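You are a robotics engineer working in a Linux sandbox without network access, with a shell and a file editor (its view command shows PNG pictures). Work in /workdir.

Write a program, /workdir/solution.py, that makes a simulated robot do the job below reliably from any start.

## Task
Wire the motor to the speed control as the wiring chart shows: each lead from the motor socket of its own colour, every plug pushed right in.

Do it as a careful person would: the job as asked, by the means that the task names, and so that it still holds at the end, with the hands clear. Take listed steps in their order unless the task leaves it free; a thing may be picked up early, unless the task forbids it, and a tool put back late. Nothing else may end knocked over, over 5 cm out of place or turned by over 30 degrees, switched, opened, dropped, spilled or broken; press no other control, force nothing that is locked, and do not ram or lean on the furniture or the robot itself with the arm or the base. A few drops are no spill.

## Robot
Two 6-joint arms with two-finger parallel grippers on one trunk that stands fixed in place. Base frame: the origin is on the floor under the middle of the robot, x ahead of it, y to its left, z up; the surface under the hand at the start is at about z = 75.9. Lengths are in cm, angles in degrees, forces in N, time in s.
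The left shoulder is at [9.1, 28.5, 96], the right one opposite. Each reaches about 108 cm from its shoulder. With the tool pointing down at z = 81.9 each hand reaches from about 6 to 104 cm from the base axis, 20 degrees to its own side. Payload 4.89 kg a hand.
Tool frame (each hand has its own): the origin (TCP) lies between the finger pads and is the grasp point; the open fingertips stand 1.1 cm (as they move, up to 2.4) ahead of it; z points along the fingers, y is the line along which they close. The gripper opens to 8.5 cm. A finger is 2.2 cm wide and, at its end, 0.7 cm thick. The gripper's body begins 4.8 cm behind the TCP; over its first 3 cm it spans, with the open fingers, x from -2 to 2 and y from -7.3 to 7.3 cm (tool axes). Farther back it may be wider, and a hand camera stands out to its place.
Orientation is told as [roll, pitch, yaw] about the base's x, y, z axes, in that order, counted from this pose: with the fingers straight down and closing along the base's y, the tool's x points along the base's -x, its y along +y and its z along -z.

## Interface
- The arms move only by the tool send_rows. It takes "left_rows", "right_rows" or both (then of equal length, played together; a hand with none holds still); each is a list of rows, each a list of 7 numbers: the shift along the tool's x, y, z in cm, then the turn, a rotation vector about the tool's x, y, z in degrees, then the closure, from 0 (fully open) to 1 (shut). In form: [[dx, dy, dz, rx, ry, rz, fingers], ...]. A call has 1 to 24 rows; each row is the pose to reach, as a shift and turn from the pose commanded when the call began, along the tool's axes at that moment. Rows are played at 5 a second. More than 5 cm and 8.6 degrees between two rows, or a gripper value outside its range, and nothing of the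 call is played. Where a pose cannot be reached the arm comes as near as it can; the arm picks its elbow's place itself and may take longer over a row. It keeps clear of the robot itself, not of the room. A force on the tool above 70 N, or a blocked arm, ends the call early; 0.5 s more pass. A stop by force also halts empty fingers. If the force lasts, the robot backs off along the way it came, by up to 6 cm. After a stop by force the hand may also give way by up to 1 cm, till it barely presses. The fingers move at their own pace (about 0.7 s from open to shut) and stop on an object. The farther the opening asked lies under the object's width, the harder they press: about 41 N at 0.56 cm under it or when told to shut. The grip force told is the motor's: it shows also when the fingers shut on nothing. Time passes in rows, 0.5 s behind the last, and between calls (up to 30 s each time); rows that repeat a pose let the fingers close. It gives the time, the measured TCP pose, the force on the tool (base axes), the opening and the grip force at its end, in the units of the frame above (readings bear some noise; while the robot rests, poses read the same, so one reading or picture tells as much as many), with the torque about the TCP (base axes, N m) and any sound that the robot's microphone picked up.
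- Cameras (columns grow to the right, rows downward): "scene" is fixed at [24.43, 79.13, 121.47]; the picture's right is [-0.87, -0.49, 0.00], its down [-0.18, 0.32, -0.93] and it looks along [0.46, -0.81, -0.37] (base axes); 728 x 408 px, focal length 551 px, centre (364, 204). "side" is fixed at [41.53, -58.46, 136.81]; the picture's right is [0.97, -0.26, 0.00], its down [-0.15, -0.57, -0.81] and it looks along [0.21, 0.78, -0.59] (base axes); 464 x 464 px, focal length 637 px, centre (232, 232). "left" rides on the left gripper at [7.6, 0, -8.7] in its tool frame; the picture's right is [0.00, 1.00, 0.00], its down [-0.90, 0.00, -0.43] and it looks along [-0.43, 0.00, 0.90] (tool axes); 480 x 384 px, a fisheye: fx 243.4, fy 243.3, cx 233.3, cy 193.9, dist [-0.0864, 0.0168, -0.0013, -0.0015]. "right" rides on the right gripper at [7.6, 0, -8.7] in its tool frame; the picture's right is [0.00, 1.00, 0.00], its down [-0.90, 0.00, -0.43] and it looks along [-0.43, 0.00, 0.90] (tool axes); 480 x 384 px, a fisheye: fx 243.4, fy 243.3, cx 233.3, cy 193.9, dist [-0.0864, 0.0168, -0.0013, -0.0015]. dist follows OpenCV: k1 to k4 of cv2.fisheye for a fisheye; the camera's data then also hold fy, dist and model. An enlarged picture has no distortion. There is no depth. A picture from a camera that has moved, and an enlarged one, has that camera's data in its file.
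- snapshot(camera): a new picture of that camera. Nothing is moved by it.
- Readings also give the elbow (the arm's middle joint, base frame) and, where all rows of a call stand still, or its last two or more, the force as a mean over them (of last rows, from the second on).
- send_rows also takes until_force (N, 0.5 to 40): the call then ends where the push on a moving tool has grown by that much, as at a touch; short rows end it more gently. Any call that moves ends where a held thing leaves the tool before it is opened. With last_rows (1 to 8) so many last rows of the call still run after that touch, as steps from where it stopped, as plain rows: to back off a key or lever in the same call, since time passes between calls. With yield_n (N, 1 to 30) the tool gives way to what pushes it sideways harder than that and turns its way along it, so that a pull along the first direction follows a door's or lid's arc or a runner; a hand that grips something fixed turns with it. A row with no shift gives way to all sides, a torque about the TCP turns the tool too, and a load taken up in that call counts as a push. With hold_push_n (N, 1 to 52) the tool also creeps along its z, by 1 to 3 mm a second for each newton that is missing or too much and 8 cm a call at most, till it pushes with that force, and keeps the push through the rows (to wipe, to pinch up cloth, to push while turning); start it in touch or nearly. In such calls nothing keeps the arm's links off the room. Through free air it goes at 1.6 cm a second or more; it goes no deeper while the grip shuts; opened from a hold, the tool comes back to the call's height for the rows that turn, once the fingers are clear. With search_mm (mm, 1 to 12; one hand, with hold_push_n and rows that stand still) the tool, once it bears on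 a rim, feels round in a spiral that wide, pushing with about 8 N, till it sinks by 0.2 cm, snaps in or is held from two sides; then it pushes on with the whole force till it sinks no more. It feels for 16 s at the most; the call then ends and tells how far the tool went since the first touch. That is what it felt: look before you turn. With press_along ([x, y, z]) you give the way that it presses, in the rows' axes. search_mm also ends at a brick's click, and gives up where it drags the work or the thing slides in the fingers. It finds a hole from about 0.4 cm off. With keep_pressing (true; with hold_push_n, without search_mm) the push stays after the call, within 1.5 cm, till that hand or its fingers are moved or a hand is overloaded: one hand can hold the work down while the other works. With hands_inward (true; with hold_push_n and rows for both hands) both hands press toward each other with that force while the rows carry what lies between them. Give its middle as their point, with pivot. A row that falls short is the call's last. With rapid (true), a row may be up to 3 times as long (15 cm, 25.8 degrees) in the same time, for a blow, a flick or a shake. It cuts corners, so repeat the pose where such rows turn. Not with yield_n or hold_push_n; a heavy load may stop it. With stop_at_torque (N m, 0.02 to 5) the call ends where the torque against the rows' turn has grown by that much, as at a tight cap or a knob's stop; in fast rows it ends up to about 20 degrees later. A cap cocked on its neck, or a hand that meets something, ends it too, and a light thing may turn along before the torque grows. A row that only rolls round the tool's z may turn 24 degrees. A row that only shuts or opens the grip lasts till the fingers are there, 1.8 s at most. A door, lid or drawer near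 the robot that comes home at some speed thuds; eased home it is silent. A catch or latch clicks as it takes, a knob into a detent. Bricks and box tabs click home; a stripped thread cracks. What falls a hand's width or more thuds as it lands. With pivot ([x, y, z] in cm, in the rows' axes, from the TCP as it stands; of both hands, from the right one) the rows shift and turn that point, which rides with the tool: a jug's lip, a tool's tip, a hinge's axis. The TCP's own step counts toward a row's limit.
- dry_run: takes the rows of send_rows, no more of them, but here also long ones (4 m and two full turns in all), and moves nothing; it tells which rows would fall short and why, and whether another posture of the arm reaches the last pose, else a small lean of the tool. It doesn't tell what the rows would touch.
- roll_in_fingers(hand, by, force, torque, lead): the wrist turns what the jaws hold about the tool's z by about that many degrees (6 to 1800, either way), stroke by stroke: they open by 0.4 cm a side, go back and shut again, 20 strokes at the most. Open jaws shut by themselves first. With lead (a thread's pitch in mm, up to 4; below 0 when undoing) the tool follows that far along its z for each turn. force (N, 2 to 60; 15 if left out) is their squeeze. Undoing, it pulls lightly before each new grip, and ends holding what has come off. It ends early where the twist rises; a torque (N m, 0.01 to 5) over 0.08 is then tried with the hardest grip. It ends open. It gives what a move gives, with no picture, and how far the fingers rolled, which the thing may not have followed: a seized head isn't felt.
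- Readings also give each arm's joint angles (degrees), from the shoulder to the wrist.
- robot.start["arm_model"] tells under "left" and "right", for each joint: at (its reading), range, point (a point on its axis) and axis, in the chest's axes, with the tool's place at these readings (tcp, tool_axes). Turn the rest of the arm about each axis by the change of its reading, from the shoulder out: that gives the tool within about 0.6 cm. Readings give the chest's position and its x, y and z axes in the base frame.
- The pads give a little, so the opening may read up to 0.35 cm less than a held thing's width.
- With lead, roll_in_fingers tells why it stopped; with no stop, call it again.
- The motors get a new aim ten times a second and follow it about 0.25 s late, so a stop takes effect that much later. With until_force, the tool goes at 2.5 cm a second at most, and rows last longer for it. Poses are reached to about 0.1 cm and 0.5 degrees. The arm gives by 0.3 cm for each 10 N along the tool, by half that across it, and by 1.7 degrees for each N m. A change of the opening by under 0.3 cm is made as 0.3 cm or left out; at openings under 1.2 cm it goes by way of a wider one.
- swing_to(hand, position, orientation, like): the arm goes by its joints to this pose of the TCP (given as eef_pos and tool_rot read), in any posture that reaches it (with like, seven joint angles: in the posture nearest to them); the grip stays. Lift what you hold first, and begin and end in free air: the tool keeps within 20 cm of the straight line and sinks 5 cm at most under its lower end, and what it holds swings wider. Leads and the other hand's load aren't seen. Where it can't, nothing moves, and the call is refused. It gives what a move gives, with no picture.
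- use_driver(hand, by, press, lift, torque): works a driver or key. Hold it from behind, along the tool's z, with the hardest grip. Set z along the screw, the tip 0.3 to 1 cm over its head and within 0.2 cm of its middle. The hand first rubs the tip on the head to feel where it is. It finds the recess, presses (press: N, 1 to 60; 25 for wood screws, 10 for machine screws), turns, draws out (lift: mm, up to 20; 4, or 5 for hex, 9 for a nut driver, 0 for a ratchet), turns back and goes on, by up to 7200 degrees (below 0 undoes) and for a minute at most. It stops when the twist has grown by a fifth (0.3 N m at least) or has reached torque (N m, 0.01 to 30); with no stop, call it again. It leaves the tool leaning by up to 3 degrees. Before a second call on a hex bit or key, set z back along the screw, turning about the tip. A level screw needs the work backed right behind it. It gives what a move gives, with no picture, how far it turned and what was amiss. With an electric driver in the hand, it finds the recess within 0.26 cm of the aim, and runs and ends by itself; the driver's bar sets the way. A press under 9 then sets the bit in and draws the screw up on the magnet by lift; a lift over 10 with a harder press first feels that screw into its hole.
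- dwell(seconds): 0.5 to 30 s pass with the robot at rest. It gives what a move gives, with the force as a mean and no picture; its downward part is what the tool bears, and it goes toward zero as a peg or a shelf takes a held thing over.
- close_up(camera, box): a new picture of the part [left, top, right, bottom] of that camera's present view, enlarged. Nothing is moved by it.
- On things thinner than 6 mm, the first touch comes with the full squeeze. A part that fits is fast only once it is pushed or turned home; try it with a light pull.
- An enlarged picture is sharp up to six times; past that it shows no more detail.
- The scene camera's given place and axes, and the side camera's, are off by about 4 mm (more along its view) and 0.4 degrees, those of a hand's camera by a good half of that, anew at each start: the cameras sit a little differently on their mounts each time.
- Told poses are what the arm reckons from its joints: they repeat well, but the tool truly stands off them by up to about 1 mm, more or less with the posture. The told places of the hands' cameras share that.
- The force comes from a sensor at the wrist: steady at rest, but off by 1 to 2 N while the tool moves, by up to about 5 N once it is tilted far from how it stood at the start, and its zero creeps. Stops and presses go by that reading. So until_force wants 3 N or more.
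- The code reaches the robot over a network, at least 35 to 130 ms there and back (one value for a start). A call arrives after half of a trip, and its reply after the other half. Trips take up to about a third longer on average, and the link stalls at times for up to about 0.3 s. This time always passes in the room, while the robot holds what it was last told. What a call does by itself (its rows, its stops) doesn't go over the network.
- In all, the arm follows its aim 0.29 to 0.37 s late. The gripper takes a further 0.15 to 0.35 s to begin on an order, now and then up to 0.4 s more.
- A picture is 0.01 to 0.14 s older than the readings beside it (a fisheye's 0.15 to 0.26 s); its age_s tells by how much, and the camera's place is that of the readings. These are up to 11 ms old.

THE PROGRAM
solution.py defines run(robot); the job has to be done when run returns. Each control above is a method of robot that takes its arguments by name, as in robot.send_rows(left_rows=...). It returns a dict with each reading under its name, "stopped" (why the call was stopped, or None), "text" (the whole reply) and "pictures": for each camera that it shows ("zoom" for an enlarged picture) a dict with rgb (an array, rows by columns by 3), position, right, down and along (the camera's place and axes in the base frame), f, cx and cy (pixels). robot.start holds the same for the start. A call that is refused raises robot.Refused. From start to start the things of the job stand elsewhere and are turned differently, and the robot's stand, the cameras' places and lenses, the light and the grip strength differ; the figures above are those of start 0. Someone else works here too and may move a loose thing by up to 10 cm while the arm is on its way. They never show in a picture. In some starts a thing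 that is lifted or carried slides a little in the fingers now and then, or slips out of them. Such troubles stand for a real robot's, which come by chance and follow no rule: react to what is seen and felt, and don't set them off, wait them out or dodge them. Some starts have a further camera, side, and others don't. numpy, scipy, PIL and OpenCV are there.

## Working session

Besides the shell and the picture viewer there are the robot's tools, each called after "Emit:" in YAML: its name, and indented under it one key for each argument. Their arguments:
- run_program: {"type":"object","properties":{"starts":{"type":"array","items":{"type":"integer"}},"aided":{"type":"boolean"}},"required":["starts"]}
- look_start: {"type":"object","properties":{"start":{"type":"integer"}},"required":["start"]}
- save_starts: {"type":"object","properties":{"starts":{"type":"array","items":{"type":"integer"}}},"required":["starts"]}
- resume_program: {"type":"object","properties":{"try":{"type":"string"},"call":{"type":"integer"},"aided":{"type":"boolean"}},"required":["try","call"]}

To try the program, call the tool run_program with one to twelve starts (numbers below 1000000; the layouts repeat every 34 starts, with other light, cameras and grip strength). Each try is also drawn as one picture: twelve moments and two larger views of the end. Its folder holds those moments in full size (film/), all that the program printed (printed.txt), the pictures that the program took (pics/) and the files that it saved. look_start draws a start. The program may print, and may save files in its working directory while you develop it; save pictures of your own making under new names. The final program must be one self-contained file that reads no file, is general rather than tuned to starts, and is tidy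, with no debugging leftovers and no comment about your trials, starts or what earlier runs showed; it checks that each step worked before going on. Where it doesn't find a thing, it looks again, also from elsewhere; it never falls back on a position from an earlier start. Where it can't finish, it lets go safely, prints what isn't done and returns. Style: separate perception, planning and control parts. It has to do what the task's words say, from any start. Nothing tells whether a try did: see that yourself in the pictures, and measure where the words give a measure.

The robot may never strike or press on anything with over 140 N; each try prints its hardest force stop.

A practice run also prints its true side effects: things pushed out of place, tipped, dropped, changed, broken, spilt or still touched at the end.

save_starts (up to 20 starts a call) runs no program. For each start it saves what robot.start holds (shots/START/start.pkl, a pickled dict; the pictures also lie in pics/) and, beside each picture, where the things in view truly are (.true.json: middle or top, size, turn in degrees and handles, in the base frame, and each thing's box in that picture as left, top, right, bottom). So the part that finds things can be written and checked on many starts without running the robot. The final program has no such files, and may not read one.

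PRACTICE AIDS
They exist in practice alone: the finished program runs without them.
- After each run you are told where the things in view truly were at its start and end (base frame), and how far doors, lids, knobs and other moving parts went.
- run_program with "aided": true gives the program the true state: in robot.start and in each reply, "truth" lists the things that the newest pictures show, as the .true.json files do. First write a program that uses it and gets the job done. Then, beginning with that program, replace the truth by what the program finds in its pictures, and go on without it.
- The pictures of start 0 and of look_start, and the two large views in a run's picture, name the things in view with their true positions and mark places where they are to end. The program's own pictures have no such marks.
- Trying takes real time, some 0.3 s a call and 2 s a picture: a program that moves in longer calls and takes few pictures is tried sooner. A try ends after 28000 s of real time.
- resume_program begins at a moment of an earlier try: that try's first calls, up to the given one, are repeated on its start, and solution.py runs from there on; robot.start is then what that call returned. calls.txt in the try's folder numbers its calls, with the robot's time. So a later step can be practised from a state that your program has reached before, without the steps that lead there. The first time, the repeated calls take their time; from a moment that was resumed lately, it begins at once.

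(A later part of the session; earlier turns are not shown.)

Emit:
run_program:
  starts: [367,347,344,364,371,357,358,345,352,360,362,359]

```text
start 367: the program ran to its end; ended at 730 s after 348 calls; force stops 0; side effects: none; picture: runs/041_start367/film.png
truly, at the start (base frame, cm): yellow patch lead middle [71.9, -5.4, 76.2]; yellow plug middle [71.6, 15.1, 76.5], turned 69.0 degrees; yellow plug middle [72.2, -25.9, 76.5], turned -84.0 degrees; white patch lead middle [74.7, 7.4, 76.2]; white plug middle [74.8, 27.9, 76.5], turned 74.0 degrees; white plug middle [74.4, -13.1, 76.5], turned -95.0 degrees; black patch lead middle [78.4, 6.2, 76.2]; black plug middle [78.1, 26.7, 76.5], turned 80.0 degrees; black plug middle [78.6, -14.3, 76.5], turned -87.0 degrees; blue patch lead middle [81.4, 4.6, 76.2]; blue plug middle [81.1, 25.1, 76.5], turned 118.0 degrees; blue plug middle [81.7, -15.9, 76.5], turned -104.0 degrees; red patch lead middle [86.0, 0.3, 76.2]; red plug middle [85.2, 20.8, 76.5], turned 98.0 degrees; red plug middle [86.9, -20.2, 76.5], turned -94.0 degrees
truly, at the end (base frame, cm): yellow patch lead middle [77.5, -2.4, 79.0]; yellow plug middle [86.2, 10.9, 79.9], turned 81.0 degrees; yellow plug middle [86.2, -15.7, 79.9], turned 94.0 degrees; white patch lead middle [77.7, 7.9, 78.8]; white plug middle [86.2, 21.7, 79.9], turned 16.0 degrees; white plug middle [86.2, -4.9, 79.9], turned -155.0 degrees; black patch lead middle [77.1, -0.1, 78.1]; black plug middle [86.2, 7.3, 79.9], turned 92.0 degrees; black plug middle [86.2, -12.1, 79.9], turned -90.0 degrees; blue patch lead middle [76.6, 7.9, 78.0]; blue plug middle [86.2, 18.1, 79.9], turned 111.0 degrees; blue plug middle [86.2, -1.3, 79.9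], turned -90.0 degrees; red patch lead middle [76.9, 2.7, 77.8]; red plug middle [86.2, 14.5, 79.9], turned -159.0 degrees; red plug middle [86.2, -8.5, 79.9], turned -71.0 degrees
truly, parts that move: meter switch turns from 0 (shut) to 90 (open) degrees: 0 at the start, 0 to 0 on the way, 0 at the end; red mains switch turns from 0 (shut) to 90 (open) degrees: 0 at the start, 0 to 0 on the way, 0 at the end

start 347: the program ran to its end; ended at 656 s after 314 calls; force stops 0; side effects: none; picture: runs/041_start347/film.png
truly, at the start (base frame, cm): yellow patch lead middle [71.2, -0.8, 76.2]; yellow plug middle [71.7, 19.7, 76.5], turned 67.0 degrees; yellow plug middle [70.6, -21.3, 76.5], turned -87.0 degrees; white patch lead middle [79.5, 11.1, 76.3]; white plug middle [84.4, 30.9, 76.5], turned 52.0 degrees; white plug middle [74.9, -8.9, 76.5], turned -111.0 degrees; black patch lead middle [77.3, -4.5, 76.4]; black plug middle [79.6, 15.9, 76.6], turned 81.0 degrees; black plug middle [77.5, -24.8, 76.5], turned -71.0 degrees; blue patch lead middle [78.2, 4.0, 76.2]; blue plug middle [76.2, 24.3, 76.5], turned 123.0 degrees; blue plug middle [81.1, -16.3, 76.5], turned -85.0 degrees; red patch lead middle [84.9, 3.1, 76.2]; red plug middle [86.3, 23.5, 76.5], turned 88.0 degrees; red plug middle [85.3, -17.4, 76.5], turned -106.0 degrees
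truly, at the end (base frame, cm): yellow patch lead middle [77.7, -7.1, 78.7]; yellow plug middle [86.2, 5.9, 79.9], turned -58.0 degrees; yellow plug middle [86.2, -20.7, 79.9], turned 15.0 degrees; white patch lead middle [77.8, 3.2, 78.2]; white plug middle [86.2, 16.7, 79.9], turned -1.0 degrees; white plug middle [86.2, -9.9, 79.9], turned -88.0 degrees; black patch lead middle [76.3, -7.4, 77.9]; black plug middle [86.2, 2.3, 79.9], turned -101.0 degrees; black plug middle [86.2, -17.1, 79.9], turned 133.0 degrees; blue patch lead middle [77.0, 4.6, 78.2]; blue plug middle [86.2, 13.0, 79.9], turned -177.0 degrees; blue plug middle [86.2, -6.3, 79.9], turned -80.0 degrees; red patch lead middle [82.3, 2.1, 78.7]; red plug middle [86.2, 9.5, 79.9], turned -60.0 degrees; red plug middle [86.2, -13.5, 79.9], turned -90.0 degrees
truly, parts that move: meter switch turns from 0 (shut) to 90 (open) degrees: 0 at the start, 0 to 0 on the way, 0 at the end; red mains switch turns from 0 (shut) to 90 (open) degrees: 0 at the start, 0 to 0 on the way, 0 at the end

start 344: the program ran to its end; ended at 566 s after 276 calls; force stops 0; side effects: none; picture: runs/041_start344/film.png
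truly, at the start (base frame, cm): yellow patch lead middle [37.2, -50.0, 76.3]; yellow plug middle [48.6, -33.2, 76.5], turned 51.0 degrees; yellow plug middle [25.6, -66.7, 76.5], turned -61.0 degrees; white patch lead middle [49.6, -39.2, 76.2]; white plug middle [64.4, -25.0, 76.5], turned -61.0 degrees; white plug middle [34.1, -52.5, 76.6], turned -145.0 degrees; black patch lead middle [41.4, -42.6, 76.2]; black plug middle [57.1, -29.6, 76.5], turned 27.0 degrees; black plug middle [26.1, -56.1, 76.5], turned -146.0 degrees; blue patch lead middle [50.3, -43.8, 76.2]; blue plug middle [64.6, -29.1, 76.5], turned 73.0 degrees; blue plug middle [36.0, -58.5, 76.5], turned -149.0 degrees; red patch lead middle [49.1, -51.6, 76.2]; red plug middle [63.8, -37.2, 76.5], turned 10.0 degrees; red plug middle [34.5, -65.9, 76.5], turned -170.0 degrees; hand brush middle [29.0, -120.9, 99.9], turned -131.0 degrees
truly, at the end (base frame, cm): yellow patch lead middle [43.0, -46.0, 78.0]; yellow plug middle [58.0, -42.6, 79.9], turned 56.0 degrees; yellow plug middle [39.3, -61.4, 79.9], turned -155.0 degrees; white patch lead middle [50.0, -39.4, 77.8]; white plug middle [65.7, -35.0, 79.9], turned -9.0 degrees; white plug middle [46.9, -53.8, 79.9], turned -107.0 degrees; black patch lead middle [43.1, -46.7, 78.8]; black plug middle [55.5, -45.2, 79.9], turned 69.0 degrees; black plug middle [41.8, -58.9, 79.9], turned -139.0 degrees; blue patch lead middle [49.2, -39.4, 77.5]; blue plug middle [63.2, -37.5, 79.9], turned 107.0 degrees; blue plug middle [49.4, -51.3, 79.9], turned 46.0 degrees; red patch lead middle [47.0, -41.0, 77.8]; red plug middle [60.6, -40.1, 79.9], turned 150.0 degrees; red plug middle [44.4, -56.3, 79.9], turned 95.0 degrees
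truly, parts that move: meter switch turns from 0 (shut) to 90 (open) degrees: 0 at the start, 0 to 0 on the way, 0 at the end; red mains switch turns from 0 (shut) to 90 (open) degrees: 0 at the start, 0 to 0 on the way, 0 at the end

start 364: the program ran to its end; ended at 632 s after 308 calls; force stops 0; side effects: none; picture: runs/041_start364/film.png
truly, at the start (base frame, cm): yellow patch lead middle [71.4, -13.0, 76.2]; yellow plug middle [70.6, 7.5, 76.5], turned 70.0 degrees; yellow plug middle [72.1, -33.5, 76.5], turned -84.0 degrees; white patch lead middle [80.1, -1.4, 76.3]; white plug middle [84.4, 18.6, 76.5], turned 104.0 degrees; white plug middle [73.9, -20.9, 76.6], turned -110.0 degrees; black patch lead middle [76.8, -17.4, 76.2]; black plug middle [77.1, 3.0, 76.5], turned 100.0 degrees; black plug middle [78.2, -37.8, 76.5], turned -86.0 degrees; blue patch lead middle [80.9, -10.4, 76.3]; blue plug middle [79.8, 10.0, 76.6], turned 96.0 degrees; blue plug middle [81.7, -30.9, 76.5], turned -67.0 degrees; red patch lead middle [83.7, -17.9, 76.2]; red plug middle [84.8, 2.5, 76.5], turned 93.0 degrees; red plug middle [82.6, -38.4, 76.5], turned -98.0 degrees
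truly, at the end (base frame, cm): yellow patch lead middle [77.6, -17.1, 78.7]; yellow plug middle [86.2, -4.1, 79.9], turned 36.0 degrees; yellow plug middle [86.2, -30.7, 79.9], turned -43.0 degrees; white patch lead middle [77.8, -6.4, 78.0]; white plug middle [86.2, 6.7, 79.9], turned -63.0 degrees; white plug middle [86.2, -19.9, 79.9], turned 100.0 degrees; black patch lead middle [76.3, -17.5, 77.8]; black plug middle [86.2, -7.7, 79.9], turned -95.0 degrees; black plug middle [86.2, -27.1, 79.9], turned -106.0 degrees; blue patch lead middle [77.0, -7.9, 78.0]; blue plug middle [86.2, 3.1, 79.9], turned 58.0 degrees; blue plug middle [86.2, -16.3, 79.9], turned 91.0 degrees; red patch lead middle [77.0, -12.7, 77.6]; red plug middle [86.2, -0.5, 79.9], turned -91.0 degrees; red plug middle [86.2, -23.5, 79.9], turned -61.0 degrees
truly, parts that move: meter switch turns from 0 (shut) to 90 (open) degrees: 0 at the start, 0 to 0 on the way, 0 at the end; red mains switch turns from 0 (shut) to 90 (open) degrees: 0 at the start, 0 to 0 on the way, 0 at the end

start 371: the program ran to its end; ended at 569 s after 273 calls; force stops 0; side effects: none; picture: runs/041_start371/film.png
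truly, at the start (base frame, cm): yellow patch lead middle [66.5, 6.1, 76.2]; yellow plug middle [66.7, 26.6, 76.5], turned 68.0 degrees; yellow plug middle [66.2, -14.4, 76.5], turned -86.0 degrees; white patch lead middle [69.7, 1.4, 76.2]; white plug middle [70.0, 21.9, 76.5], turned 73.0 degrees; white plug middle [69.2, -19.1, 76.5], turned -95.0 degrees; black patch lead middle [73.0, -7.3, 76.2]; black plug middle [74.9, 13.1, 76.5], turned 74.0 degrees; black plug middle [70.9, -27.7, 76.5], turned -93.0 degrees; blue patch lead middle [75.8, 1.1, 76.2]; blue plug middle [75.8, 21.6, 76.5], turned 117.0 degrees; blue plug middle [75.9, -19.4, 76.5], turned -104.0 degrees; red patch lead middle [81.0, -6.5, 76.2]; red plug middle [79.6, 13.9, 76.5], turned 99.0 degrees; red plug middle [82.5, -27.0, 76.5], turned -77.0 degrees
truly, at the end (base frame, cm): yellow patch lead middle [72.6, -7.1, 78.9]; yellow plug middle [81.2, 5.9, 79.9], turned 52.0 degrees; yellow plug middle [81.2, -20.7, 79.9], turned -38.0 degrees; white patch lead middle [72.7, 3.3, 78.7]; white plug middle [81.2, 16.7, 79.9], turned -139.0 degrees; white plug middle [81.2, -9.9, 79.9], turned -86.0 degrees; black patch lead middle [71.3, -7.8, 77.9]; black plug middle [81.2, 2.3, 79.9], turned -95.0 degrees; black plug middle [81.2, -17.1, 79.9], turned 96.0 degrees; blue patch lead middle [71.3, 3.4, 77.8]; blue plug middle [81.2, 13.1, 79.9], turned 80.0 degrees; blue plug middle [81.2, -6.3, 79.9], turned -132.0 degrees; red patch lead middle [71.8, -2.2, 77.9]; red plug middle [81.2, 9.5, 79.9], turned -90.0 degrees; red plug middle [81.2, -13.5, 79.9], turned 15.0 degrees
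truly, parts that move: meter switch turns from 0 (shut) to 90 (open) degrees: 0 at the start, 0 to 0 on the way, 0 at the end; red mains switch turns from 0 (shut) to 90 (open) degrees: 0 at the start, 0 to 0 on the way, 0 at the end

start 357: the program ran to its end; ended at 565 s after 270 calls; force stops 0; side effects: none; picture: runs/041_start357/film.png
truly, at the start (base frame, cm): yellow patch lead middle [72.6, -18.4, 76.2]; yellow plug middle [66.9, 1.0, 76.5], turned 112.0 degrees; yellow plug middle [79.4, -37.7, 76.5], turned -58.0 degrees; white patch lead middle [70.6, 2.2, 76.3]; white plug middle [73.1, 22.6, 76.5], turned -38.0 degrees; white plug middle [67.1, -18.0, 76.6], turned -102.0 degrees; black patch lead middle [73.1, -12.8, 76.3]; black plug middle [73.2, 7.7, 76.5], turned 44.0 degrees; black plug middle [74.2, -33.1, 76.5], turned -81.0 degrees; blue patch lead middle [77.8, 0.1, 76.2]; blue plug middle [80.0, 20.5, 76.5], turned 113.0 degrees; blue plug middle [77.1, -20.3, 76.5], turned -136.0 degrees; red patch lead middle [78.4, -8.6, 76.3]; red plug middle [77.4, 11.9, 76.6], turned 96.0 degrees; red plug middle [78.5, -29.1, 76.5], turned -80.0 degrees
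truly, at the end (base frame, cm): yellow patch lead middle [72.7, -12.4, 78.3]; yellow plug middle [81.2, 0.9, 79.9], turned -178.0 degrees; yellow plug middle [81.2, -25.7, 79.9], turned -32.0 degrees; white patch lead middle [72.8, -1.6, 78.2]; white plug middle [81.2, 11.7, 79.9], turned -82.0 degrees; white plug middle [81.2, -14.9, 79.9], turned 84.0 degrees; black patch lead middle [72.2, -12.7, 77.7]; black plug middle [81.2, -2.7, 79.9], turned -81.0 degrees; black plug middle [81.2, -22.1, 79.9], turned 1.0 degrees; blue patch lead middle [71.6, -0.4, 77.6]; blue plug middle [81.2, 8.1, 79.9], turned 82.0 degrees; blue plug middle [81.2, -11.3, 79.9], turned 174.0 degrees; red patch lead middle [74.5, -8.5, 77.7]; red plug middle [81.1, 4.5, 79.9], turned 91.0 degrees; red plug middle [81.2, -18.5, 79.9], turned 46.0 degrees
truly, parts that move: meter switch turns from 0 (shut) to 90 (open) degrees: 0 at the start, 0 to 0 on the way, 0 at the end; red mains switch turns from 0 (shut) to 90 (open) degrees: 0 at the start, 0 to 0 on the way, 0 at the end

start 358: the program ran to its end; ended at 482 s after 227 calls; force stops 0; side effects: none; picture: runs/041_start358/film.png
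truly, at the start (base frame, cm): yellow patch lead middle [63.3, -10.1, 76.2]; yellow plug middle [63.6, 10.4, 76.5], turned 68.0 degrees; yellow plug middle [62.9, -30.6, 76.5], turned -86.0 degrees; white patch lead middle [66.8, 4.5, 76.2]; white plug middle [67.0, 25.0, 76.5], turned 74.0 degrees; white plug middle [66.5, -16.0, 76.5], turned -95.0 degrees; black patch lead middle [61.2, -1.5, 76.2]; black plug middle [61.3, 19.0, 76.5], turned 79.0 degrees; black plug middle [60.9, -22.0, 76.5], turned -88.0 degrees; blue patch lead middle [75.9, 10.4, 76.2]; blue plug middle [79.1, 30.7, 76.5], turned 117.0 degrees; blue plug middle [74.1, -10.0, 76.5], turned -118.0 degrees; red patch lead middle [71.5, -7.9, 76.2]; red plug middle [73.6, 12.5, 76.5], turned 90.0 degrees; red plug middle [69.6, -28.3, 76.5], turned -101.0 degrees
truly, at the end (base frame, cm): yellow patch lead middle [67.7, -7.4, 78.5]; yellow plug middle [76.2, 5.9, 79.9], turned -37.0 degrees; yellow plug middle [76.2, -20.7, 79.9], turned -70.0 degrees; white patch lead middle [67.8, 3.5, 78.1]; white plug middle [76.2, 16.7, 79.9], turned -116.0 degrees; white plug middle [76.2, -9.9, 79.9], turned -66.0 degrees; black patch lead middle [66.1, -7.4, 78.3]; black plug middle [76.2, 2.3, 79.9], turned 65.0 degrees; black plug middle [76.2, -17.1, 79.9], turned -13.0 degrees; blue patch lead middle [66.2, 3.3, 77.8]; blue plug middle [76.2, 13.1, 79.9], turned -151.0 degrees; blue plug middle [76.2, -6.3, 79.9], turned 93.0 degrees; red patch lead middle [66.9, -2.4, 77.7]; red plug middle [76.2, 9.5, 79.9], turned -94.0 degrees; red plug middle [76.2, -13.5, 79.9], turned 69.0 degrees
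truly, parts that move: meter switch turns from 0 (shut) to 90 (open) degrees: 0 at the start, 0 to 0 on the way, 0 at the end; red mains switch turns from 0 (shut) to 90 (open) degrees: 0 at the start, 0 to 0 on the way, 0 at the end

start 345: the program ran to its end; ended at 533 s after 261 calls; force stops 0; side effects: none; picture: runs/041_start345/film.png
truly, at the start (base frame, cm): yellow patch lead middle [62.6, -9.3, 76.2]; yellow plug middle [60.7, 11.1, 76.5], turned 57.0 degrees; yellow plug middle [65.2, -29.6, 76.5], turned -95.0 degrees; white patch lead middle [63.5, 1.5, 76.2]; white plug middle [61.7, 22.0, 76.5], turned 67.0 degrees; white plug middle [65.1, -18.9, 76.5], turned -89.0 degrees; black patch lead middle [68.6, -0.1, 76.2]; black plug middle [68.2, 20.4, 76.5], turned 80.0 degrees; black plug middle [68.8, -20.6, 76.5], turned -87.0 degrees; blue patch lead middle [76.6, 8.1, 76.2]; blue plug middle [76.3, 28.7, 76.5], turned 142.0 degrees; blue plug middle [76.8, -12.4, 76.5], turned -133.0 degrees; red patch lead middle [74.8, -0.8, 76.2]; red plug middle [75.6, 19.6, 76.5], turned 91.0 degrees; red plug middle [75.6, -21.2, 76.5], turned -99.0 degrees
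truly, at the end (base frame, cm): yellow patch lead middle [67.6, -7.1, 78.7]; yellow plug middle [76.2, 5.9, 79.9], turned 5.0 degrees; yellow plug middle [76.2, -20.7, 79.9], turned -34.0 degrees; white patch lead middle [67.7, 3.4, 78.6]; white plug middle [76.2, 16.7, 79.9], turned -19.0 degrees; white plug middle [76.2, -9.9, 79.9], turned 66.0 degrees; black patch lead middle [66.8, -5.7, 77.9]; black plug middle [76.2, 2.3, 79.9], turned -70.0 degrees; black plug middle [76.2, -17.1, 79.9], turned -90.0 degrees; blue patch lead middle [66.4, 3.1, 77.7]; blue plug middle [76.2, 13.1, 79.9], turned 150.0 degrees; blue plug middle [76.2, -6.3, 79.9], turned -153.0 degrees; red patch lead middle [66.9, -2.2, 77.9]; red plug middle [76.2, 9.5, 79.9], turned 90.0 degrees; red plug middle [76.2, -13.5, 79.9], turned 91.0 degrees
truly, parts that move: meter switch turns from 0 (shut) to 90 (open) degrees: 0 at the start, 0 to 0 on the way, 0 at the end; red mains switch turns from 0 (shut) to 90 (open) degrees: 0 at the start, 0 to 0 on the way, 0 at the end

start 352: the program ran to its end; ended at 556 s after 263 calls; force stops 0; side effects: none; picture: runs/041_start352/film.png
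truly, at the start (base frame, cm): yellow patch lead middle [63.1, -3.3, 76.2]; yellow plug middle [63.3, 17.2, 76.5], turned 57.0 degrees; yellow plug middle [63.4, -23.8, 76.5], turned -83.0 degrees; white patch lead middle [70.1, 12.8, 76.3]; white plug middle [75.7, 32.1, 76.5], turned 47.0 degrees; white plug middle [64.1, -6.3, 76.5], turned -99.0 degrees; black patch lead middle [66.5, 3.2, 76.2]; black plug middle [67.0, 23.7, 76.5], turned 78.0 degrees; black plug middle [67.5, -17.2, 76.5], turned -87.0 degrees; blue patch lead middle [70.8, 8.5, 76.3]; blue plug middle [70.9, 29.0, 76.5], turned 99.0 degrees; blue plug middle [70.5, -12.0, 76.5], turned -123.0 degrees; red patch lead middle [74.0, 0.1, 76.2]; red plug middle [75.7, 20.5, 76.5], turned 90.0 degrees; red plug middle [72.4, -20.4, 76.5], turned -101.0 degrees
truly, at the end (base frame, cm): yellow patch lead middle [67.7, -2.1, 78.7]; yellow plug middle [76.2, 10.9, 79.9], turned -101.0 degrees; yellow plug middle [76.2, -15.7, 79.9], turned 25.0 degrees; white patch lead middle [67.7, 8.5, 78.4]; white plug middle [76.2, 21.7, 79.9], turned -65.0 degrees; white plug middle [76.2, -4.9, 79.9], turned -60.0 degrees; black patch lead middle [66.4, -1.5, 77.9]; black plug middle [76.2, 7.3, 79.9], turned 40.0 degrees; black plug middle [76.2, -12.1, 79.9], turned -90.0 degrees; blue patch lead middle [66.3, 8.0, 77.7]; blue plug middle [76.2, 18.1, 79.9], turned 146.0 degrees; blue plug middle [76.2, -1.3, 79.9], turned 121.0 degrees; red patch lead middle [66.9, 2.7, 77.8]; red plug middle [76.2, 14.5, 79.9], turned -164.0 degrees; red plug middle [76.2, -8.5, 79.9], turned 78.0 degrees
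truly, parts that move: meter switch turns from 0 (shut) to 90 (open) degrees: 0 at the start, 0 to 0 on the way, 0 at the end; red mains switch turns from 0 (shut) to 90 (open) degrees: 0 at the start, 0 to 0 on the way, 0 at the end

start 360: the program ran to its end; ended at 595 s after 279 calls; force stops 0; side effects: none; picture: runs/041_start360/film.png
truly, at the start (base frame, cm): yellow patch lead middle [67.1, 7.1, 76.2]; yellow plug middle [67.4, 27.6, 76.5], turned 67.0 degrees; yellow plug middle [66.7, -13.4, 76.5], turned -86.0 degrees; white patch lead middle [71.8, 15.5, 76.2]; white plug middle [73.3, 35.9, 76.5], turned 70.0 degrees; white plug middle [70.3, -5.0, 76.5], turned -98.0 degrees; black patch lead middle [76.6, 18.3, 76.2]; black plug middle [78.3, 38.7, 76.5], turned 128.0 degrees; black plug middle [73.7, -2.0, 76.5], turned -109.0 degrees; blue patch lead middle [76.6, 10.2, 76.3]; blue plug middle [74.3, 30.4, 76.5], turned 85.0 degrees; blue plug middle [76.8, -10.3, 76.5], turned -81.0 degrees; red patch lead middle [80.5, 3.6, 76.2]; red plug middle [80.0, 24.1, 76.5], turned 97.0 degrees; red plug middle [81.1, -16.9, 76.5], turned -94.0 degrees
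truly, at the end (base frame, cm): yellow patch lead middle [72.5, 2.7, 79.0]; yellow plug middle [81.2, 15.9, 79.9], turned 133.0 degrees; yellow plug middle [81.2, -10.7, 79.9], turned 42.0 degrees; white patch lead middle [72.9, 13.6, 78.6]; white plug middle [81.2, 26.7, 79.9], turned -114.0 degrees; white plug middle [81.2, 0.1, 79.9], turned 27.0 degrees; black patch lead middle [72.9, 4.9, 77.7]; black plug middle [81.2, 12.3, 79.9], turned -90.0 degrees; black plug middle [81.2, -7.1, 79.9], turned 93.0 degrees; blue patch lead middle [71.9, 11.5, 78.0]; blue plug middle [81.2, 23.1, 79.9], turned -179.0 degrees; blue plug middle [81.2, 3.7, 79.9], turned -171.0 degrees; red patch lead middle [72.0, 7.2, 78.0]; red plug middle [81.2, 19.5, 79.9], turned -143.0 degrees; red plug middle [81.2, -3.5, 79.9], turned 89.0 degrees
truly, parts that move: meter switch turns from 0 (shut) to 90 (open) degrees: 0 at the start, 0 to 0 on the way, 0 at the end; red mains switch turns from 0 (shut) to 90 (open) degrees: 0 at the start, 0 to 0 on the way, 0 at the end

start 362: the program ran to its end; ended at 605 s after 288 calls; force stops 0; side effects: none; picture: runs/041_start362/film.png
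truly, at the start (base frame, cm): yellow patch lead middle [66.1, -17.9, 76.2]; yellow plug middle [66.4, 2.5, 76.5], turned 67.0 degrees; yellow plug middle [65.7, -38.4, 76.5], turned -86.0 degrees; white patch lead middle [70.8, -3.4, 76.2]; white plug middle [71.2, 17.1, 76.5], turned 73.0 degrees; white plug middle [70.4, -23.9, 76.5], turned -95.0 degrees; black patch lead middle [72.7, -18.2, 76.2]; black plug middle [73.5, 2.3, 76.5], turned 77.0 degrees; black plug middle [71.8, -38.6, 76.5], turned -90.0 degrees; blue patch lead middle [75.7, -4.5, 76.2]; blue plug middle [75.0, 16.0, 76.5], turned 119.0 degrees; blue plug middle [76.3, -25.0, 76.5], turned -103.0 degrees; red patch lead middle [81.0, -10.2, 76.2]; red plug middle [81.2, 10.3, 76.5], turned 95.0 degrees; red plug middle [81.0, -30.7, 76.5], turned -96.0 degrees
truly, at the end (base frame, cm): yellow patch lead middle [72.6, -17.2, 78.8]; yellow plug middle [81.2, -4.1, 79.9], turned -49.0 degrees; yellow plug middle [81.2, -30.7, 79.9], turned 8.0 degrees; white patch lead middle [72.6, -6.4, 78.5]; white plug middle [81.2, 6.7, 79.9], turned 149.0 degrees; white plug middle [81.2, -19.9, 79.9], turned 7.0 degrees; black patch lead middle [71.2, -17.4, 77.9]; black plug middle [81.2, -7.7, 79.9], turned -90.0 degrees; black plug middle [81.2, -27.1, 79.9], turned 24.0 degrees; blue patch lead middle [71.7, -7.3, 78.1]; blue plug middle [81.2, 3.1, 79.9], turned 24.0 degrees; blue plug middle [81.2, -16.3, 79.9], turned 148.0 degrees; red patch lead middle [71.9, -12.3, 77.7]; red plug middle [81.2, -0.5, 79.9], turned 114.0 degrees; red plug middle [81.2, -23.5, 79.9], turned 81.0 degrees
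truly, parts that move: meter switch turns from 0 (shut) to 90 (open) degrees: 0 at the start, 0 to 0 on the way, 0 at the end; red mains switch turns from 0 (shut) to 90 (open) degrees: 0 at the start, 0 to 0 on the way, 0 at the end

start 359: the program ran to its end; ended at 621 s after 308 calls; force stops 0; side effects: none; picture: runs/041_start359/film.png
truly, at the start (base frame, cm): yellow patch lead middle [48.5, 30.9, 76.2]; yellow plug middle [33.4, 44.8, 76.5], turned 116.0 degrees; yellow plug middle [63.5, 17.0, 76.5], turned -38.0 degrees; white patch lead middle [47.1, 37.9, 76.2]; white plug middle [32.6, 52.3, 76.5], turned 119.0 degrees; white plug middle [61.6, 23.3, 76.5], turned -49.0 degrees; black patch lead middle [51.6, 38.7, 76.2]; black plug middle [37.1, 53.1, 76.5], turned 125.0 degrees; black plug middle [66.1, 24.1, 76.5], turned -43.0 degrees; blue patch lead middle [50.6, 43.9, 76.2]; blue plug middle [36.1, 58.3, 76.5], turned 160.0 degrees; blue plug middle [65.1, 29.4, 76.5], turned -57.0 degrees; red patch lead middle [55.9, 44.1, 76.2]; red plug middle [42.0, 59.1, 76.5], turned 139.0 degrees; red plug middle [70.0, 29.2, 76.5], turned -53.0 degrees; plain yoke clamp middle [31.0, 105.9, 76.3], turned 67.0 degrees
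truly, at the end (base frame, cm): yellow patch lead middle [52.8, 35.8, 78.8]; yellow plug middle [49.7, 51.0, 79.9], turned 155.0 degrees; yellow plug middle [68.5, 32.2, 79.9], turned -23.0 degrees; white patch lead middle [45.7, 43.0, 78.6]; white plug middle [42.0, 58.6, 79.9], turned 94.0 degrees; white plug middle [60.8, 39.8, 79.9], turned -108.0 degrees; black patch lead middle [52.0, 34.7, 77.8]; black plug middle [52.2, 48.5, 79.9], turned -50.0 degrees; black plug middle [66.0, 34.7, 79.9], turned -65.0 degrees; blue patch lead middle [44.8, 41.8, 77.7]; blue plug middle [44.6, 56.1, 79.9], turned -71.0 degrees; blue plug middle [58.3, 42.4, 79.9], turned 176.0 degrees; red patch lead middle [48.8, 38.7, 77.8]; red plug middle [47.1, 53.5, 79.9], turned -50.0 degrees; red plug middle [63.4, 37.3, 79.9], turned -59.0 degrees
truly, parts that move: meter switch turns from 0 (shut) to 90 (open) degrees: 0 at the start, 0 to 0 on the way, 0 at the end; red mains switch turns from 0 (shut) to 90 (open) degrees: 0 at the start, 0 to 0 on the way, 0 at the end
```

```bash
cd /workdir; md5sum solution.py; ls runs | tail -15; for d in runs/041*; do echo "== $d"; ls $d | head; done 2>/dev/null | head -40; cat runs/041*/printed.txt | head -100
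```

```text
5f669b72e39bad62badedcf075036c2b  solution.py
040_start92
040_start95
040_start99
041_start344
041_start345
041_start347
041_start352
041_start357
041_start358
041_start359
041_start360
041_start362
041_start364
041_start367
041_start371
== runs/041_start344
calls.txt
film
film.png
pics
printed.txt
solution.py
== runs/041_start345
calls.txt
film
film.png
pics
printed.txt
solution.py
== runs/041_start347
calls.txt
film
film.png
pics
printed.txt
solution.py
== runs/041_start352
calls.txt
film
film.png
pics
printed.txt
solution.py
== runs/041_start357
calls.txt
film
film.png
pics
printed.txt
solution.py
== runs/041_start358
calls.txt
film
film.png
pics
```

```bash
cd /workdir; wc -c runs/041*/printed.txt; cat > /tmp/mont.py <<'E'
import sys,glob,cv2,numpy as np
rows=[]
for d in sorted(glob.glob(f'runs/{sys.argv[1]}_*')):
    fs=sorted(glob.glob(d+'/pics/*_zoom.png'))[-2:]
    ims=[cv2.resize(cv2.imread(f)[::-1,::-1],(400,300)) for f in fs]
    im=np.ascontiguousarray(np.hstack(ims))
    cv2.putText(im,d.split('start')[1],(5,20),0,0.7,(0,255,255),2)
    rows.append(im)
while len(rows)%2: rows.append(np.zeros_like(rows[0]))
cv2.imwrite('v/a.png',np.vstack([np.hstack(rows[i:i+2]) for i in range(0,len(rows),2)]))
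E
python3 /tmp/mont.py 041
```

```text
0 runs/041_start344/printed.txt
0 runs/041_start345/printed.txt
0 runs/041_start347/printed.txt
0 runs/041_start352/printed.txt
0 runs/041_start357/printed.txt
0 runs/041_start358/printed.txt
0 runs/041_start359/printed.txt
0 runs/041_start360/printed.txt
0 runs/041_start362/printed.txt
0 runs/041_start364/printed.txt
0 runs/041_start367/printed.txt
0 runs/041_start371/printed.txt
0 total
```

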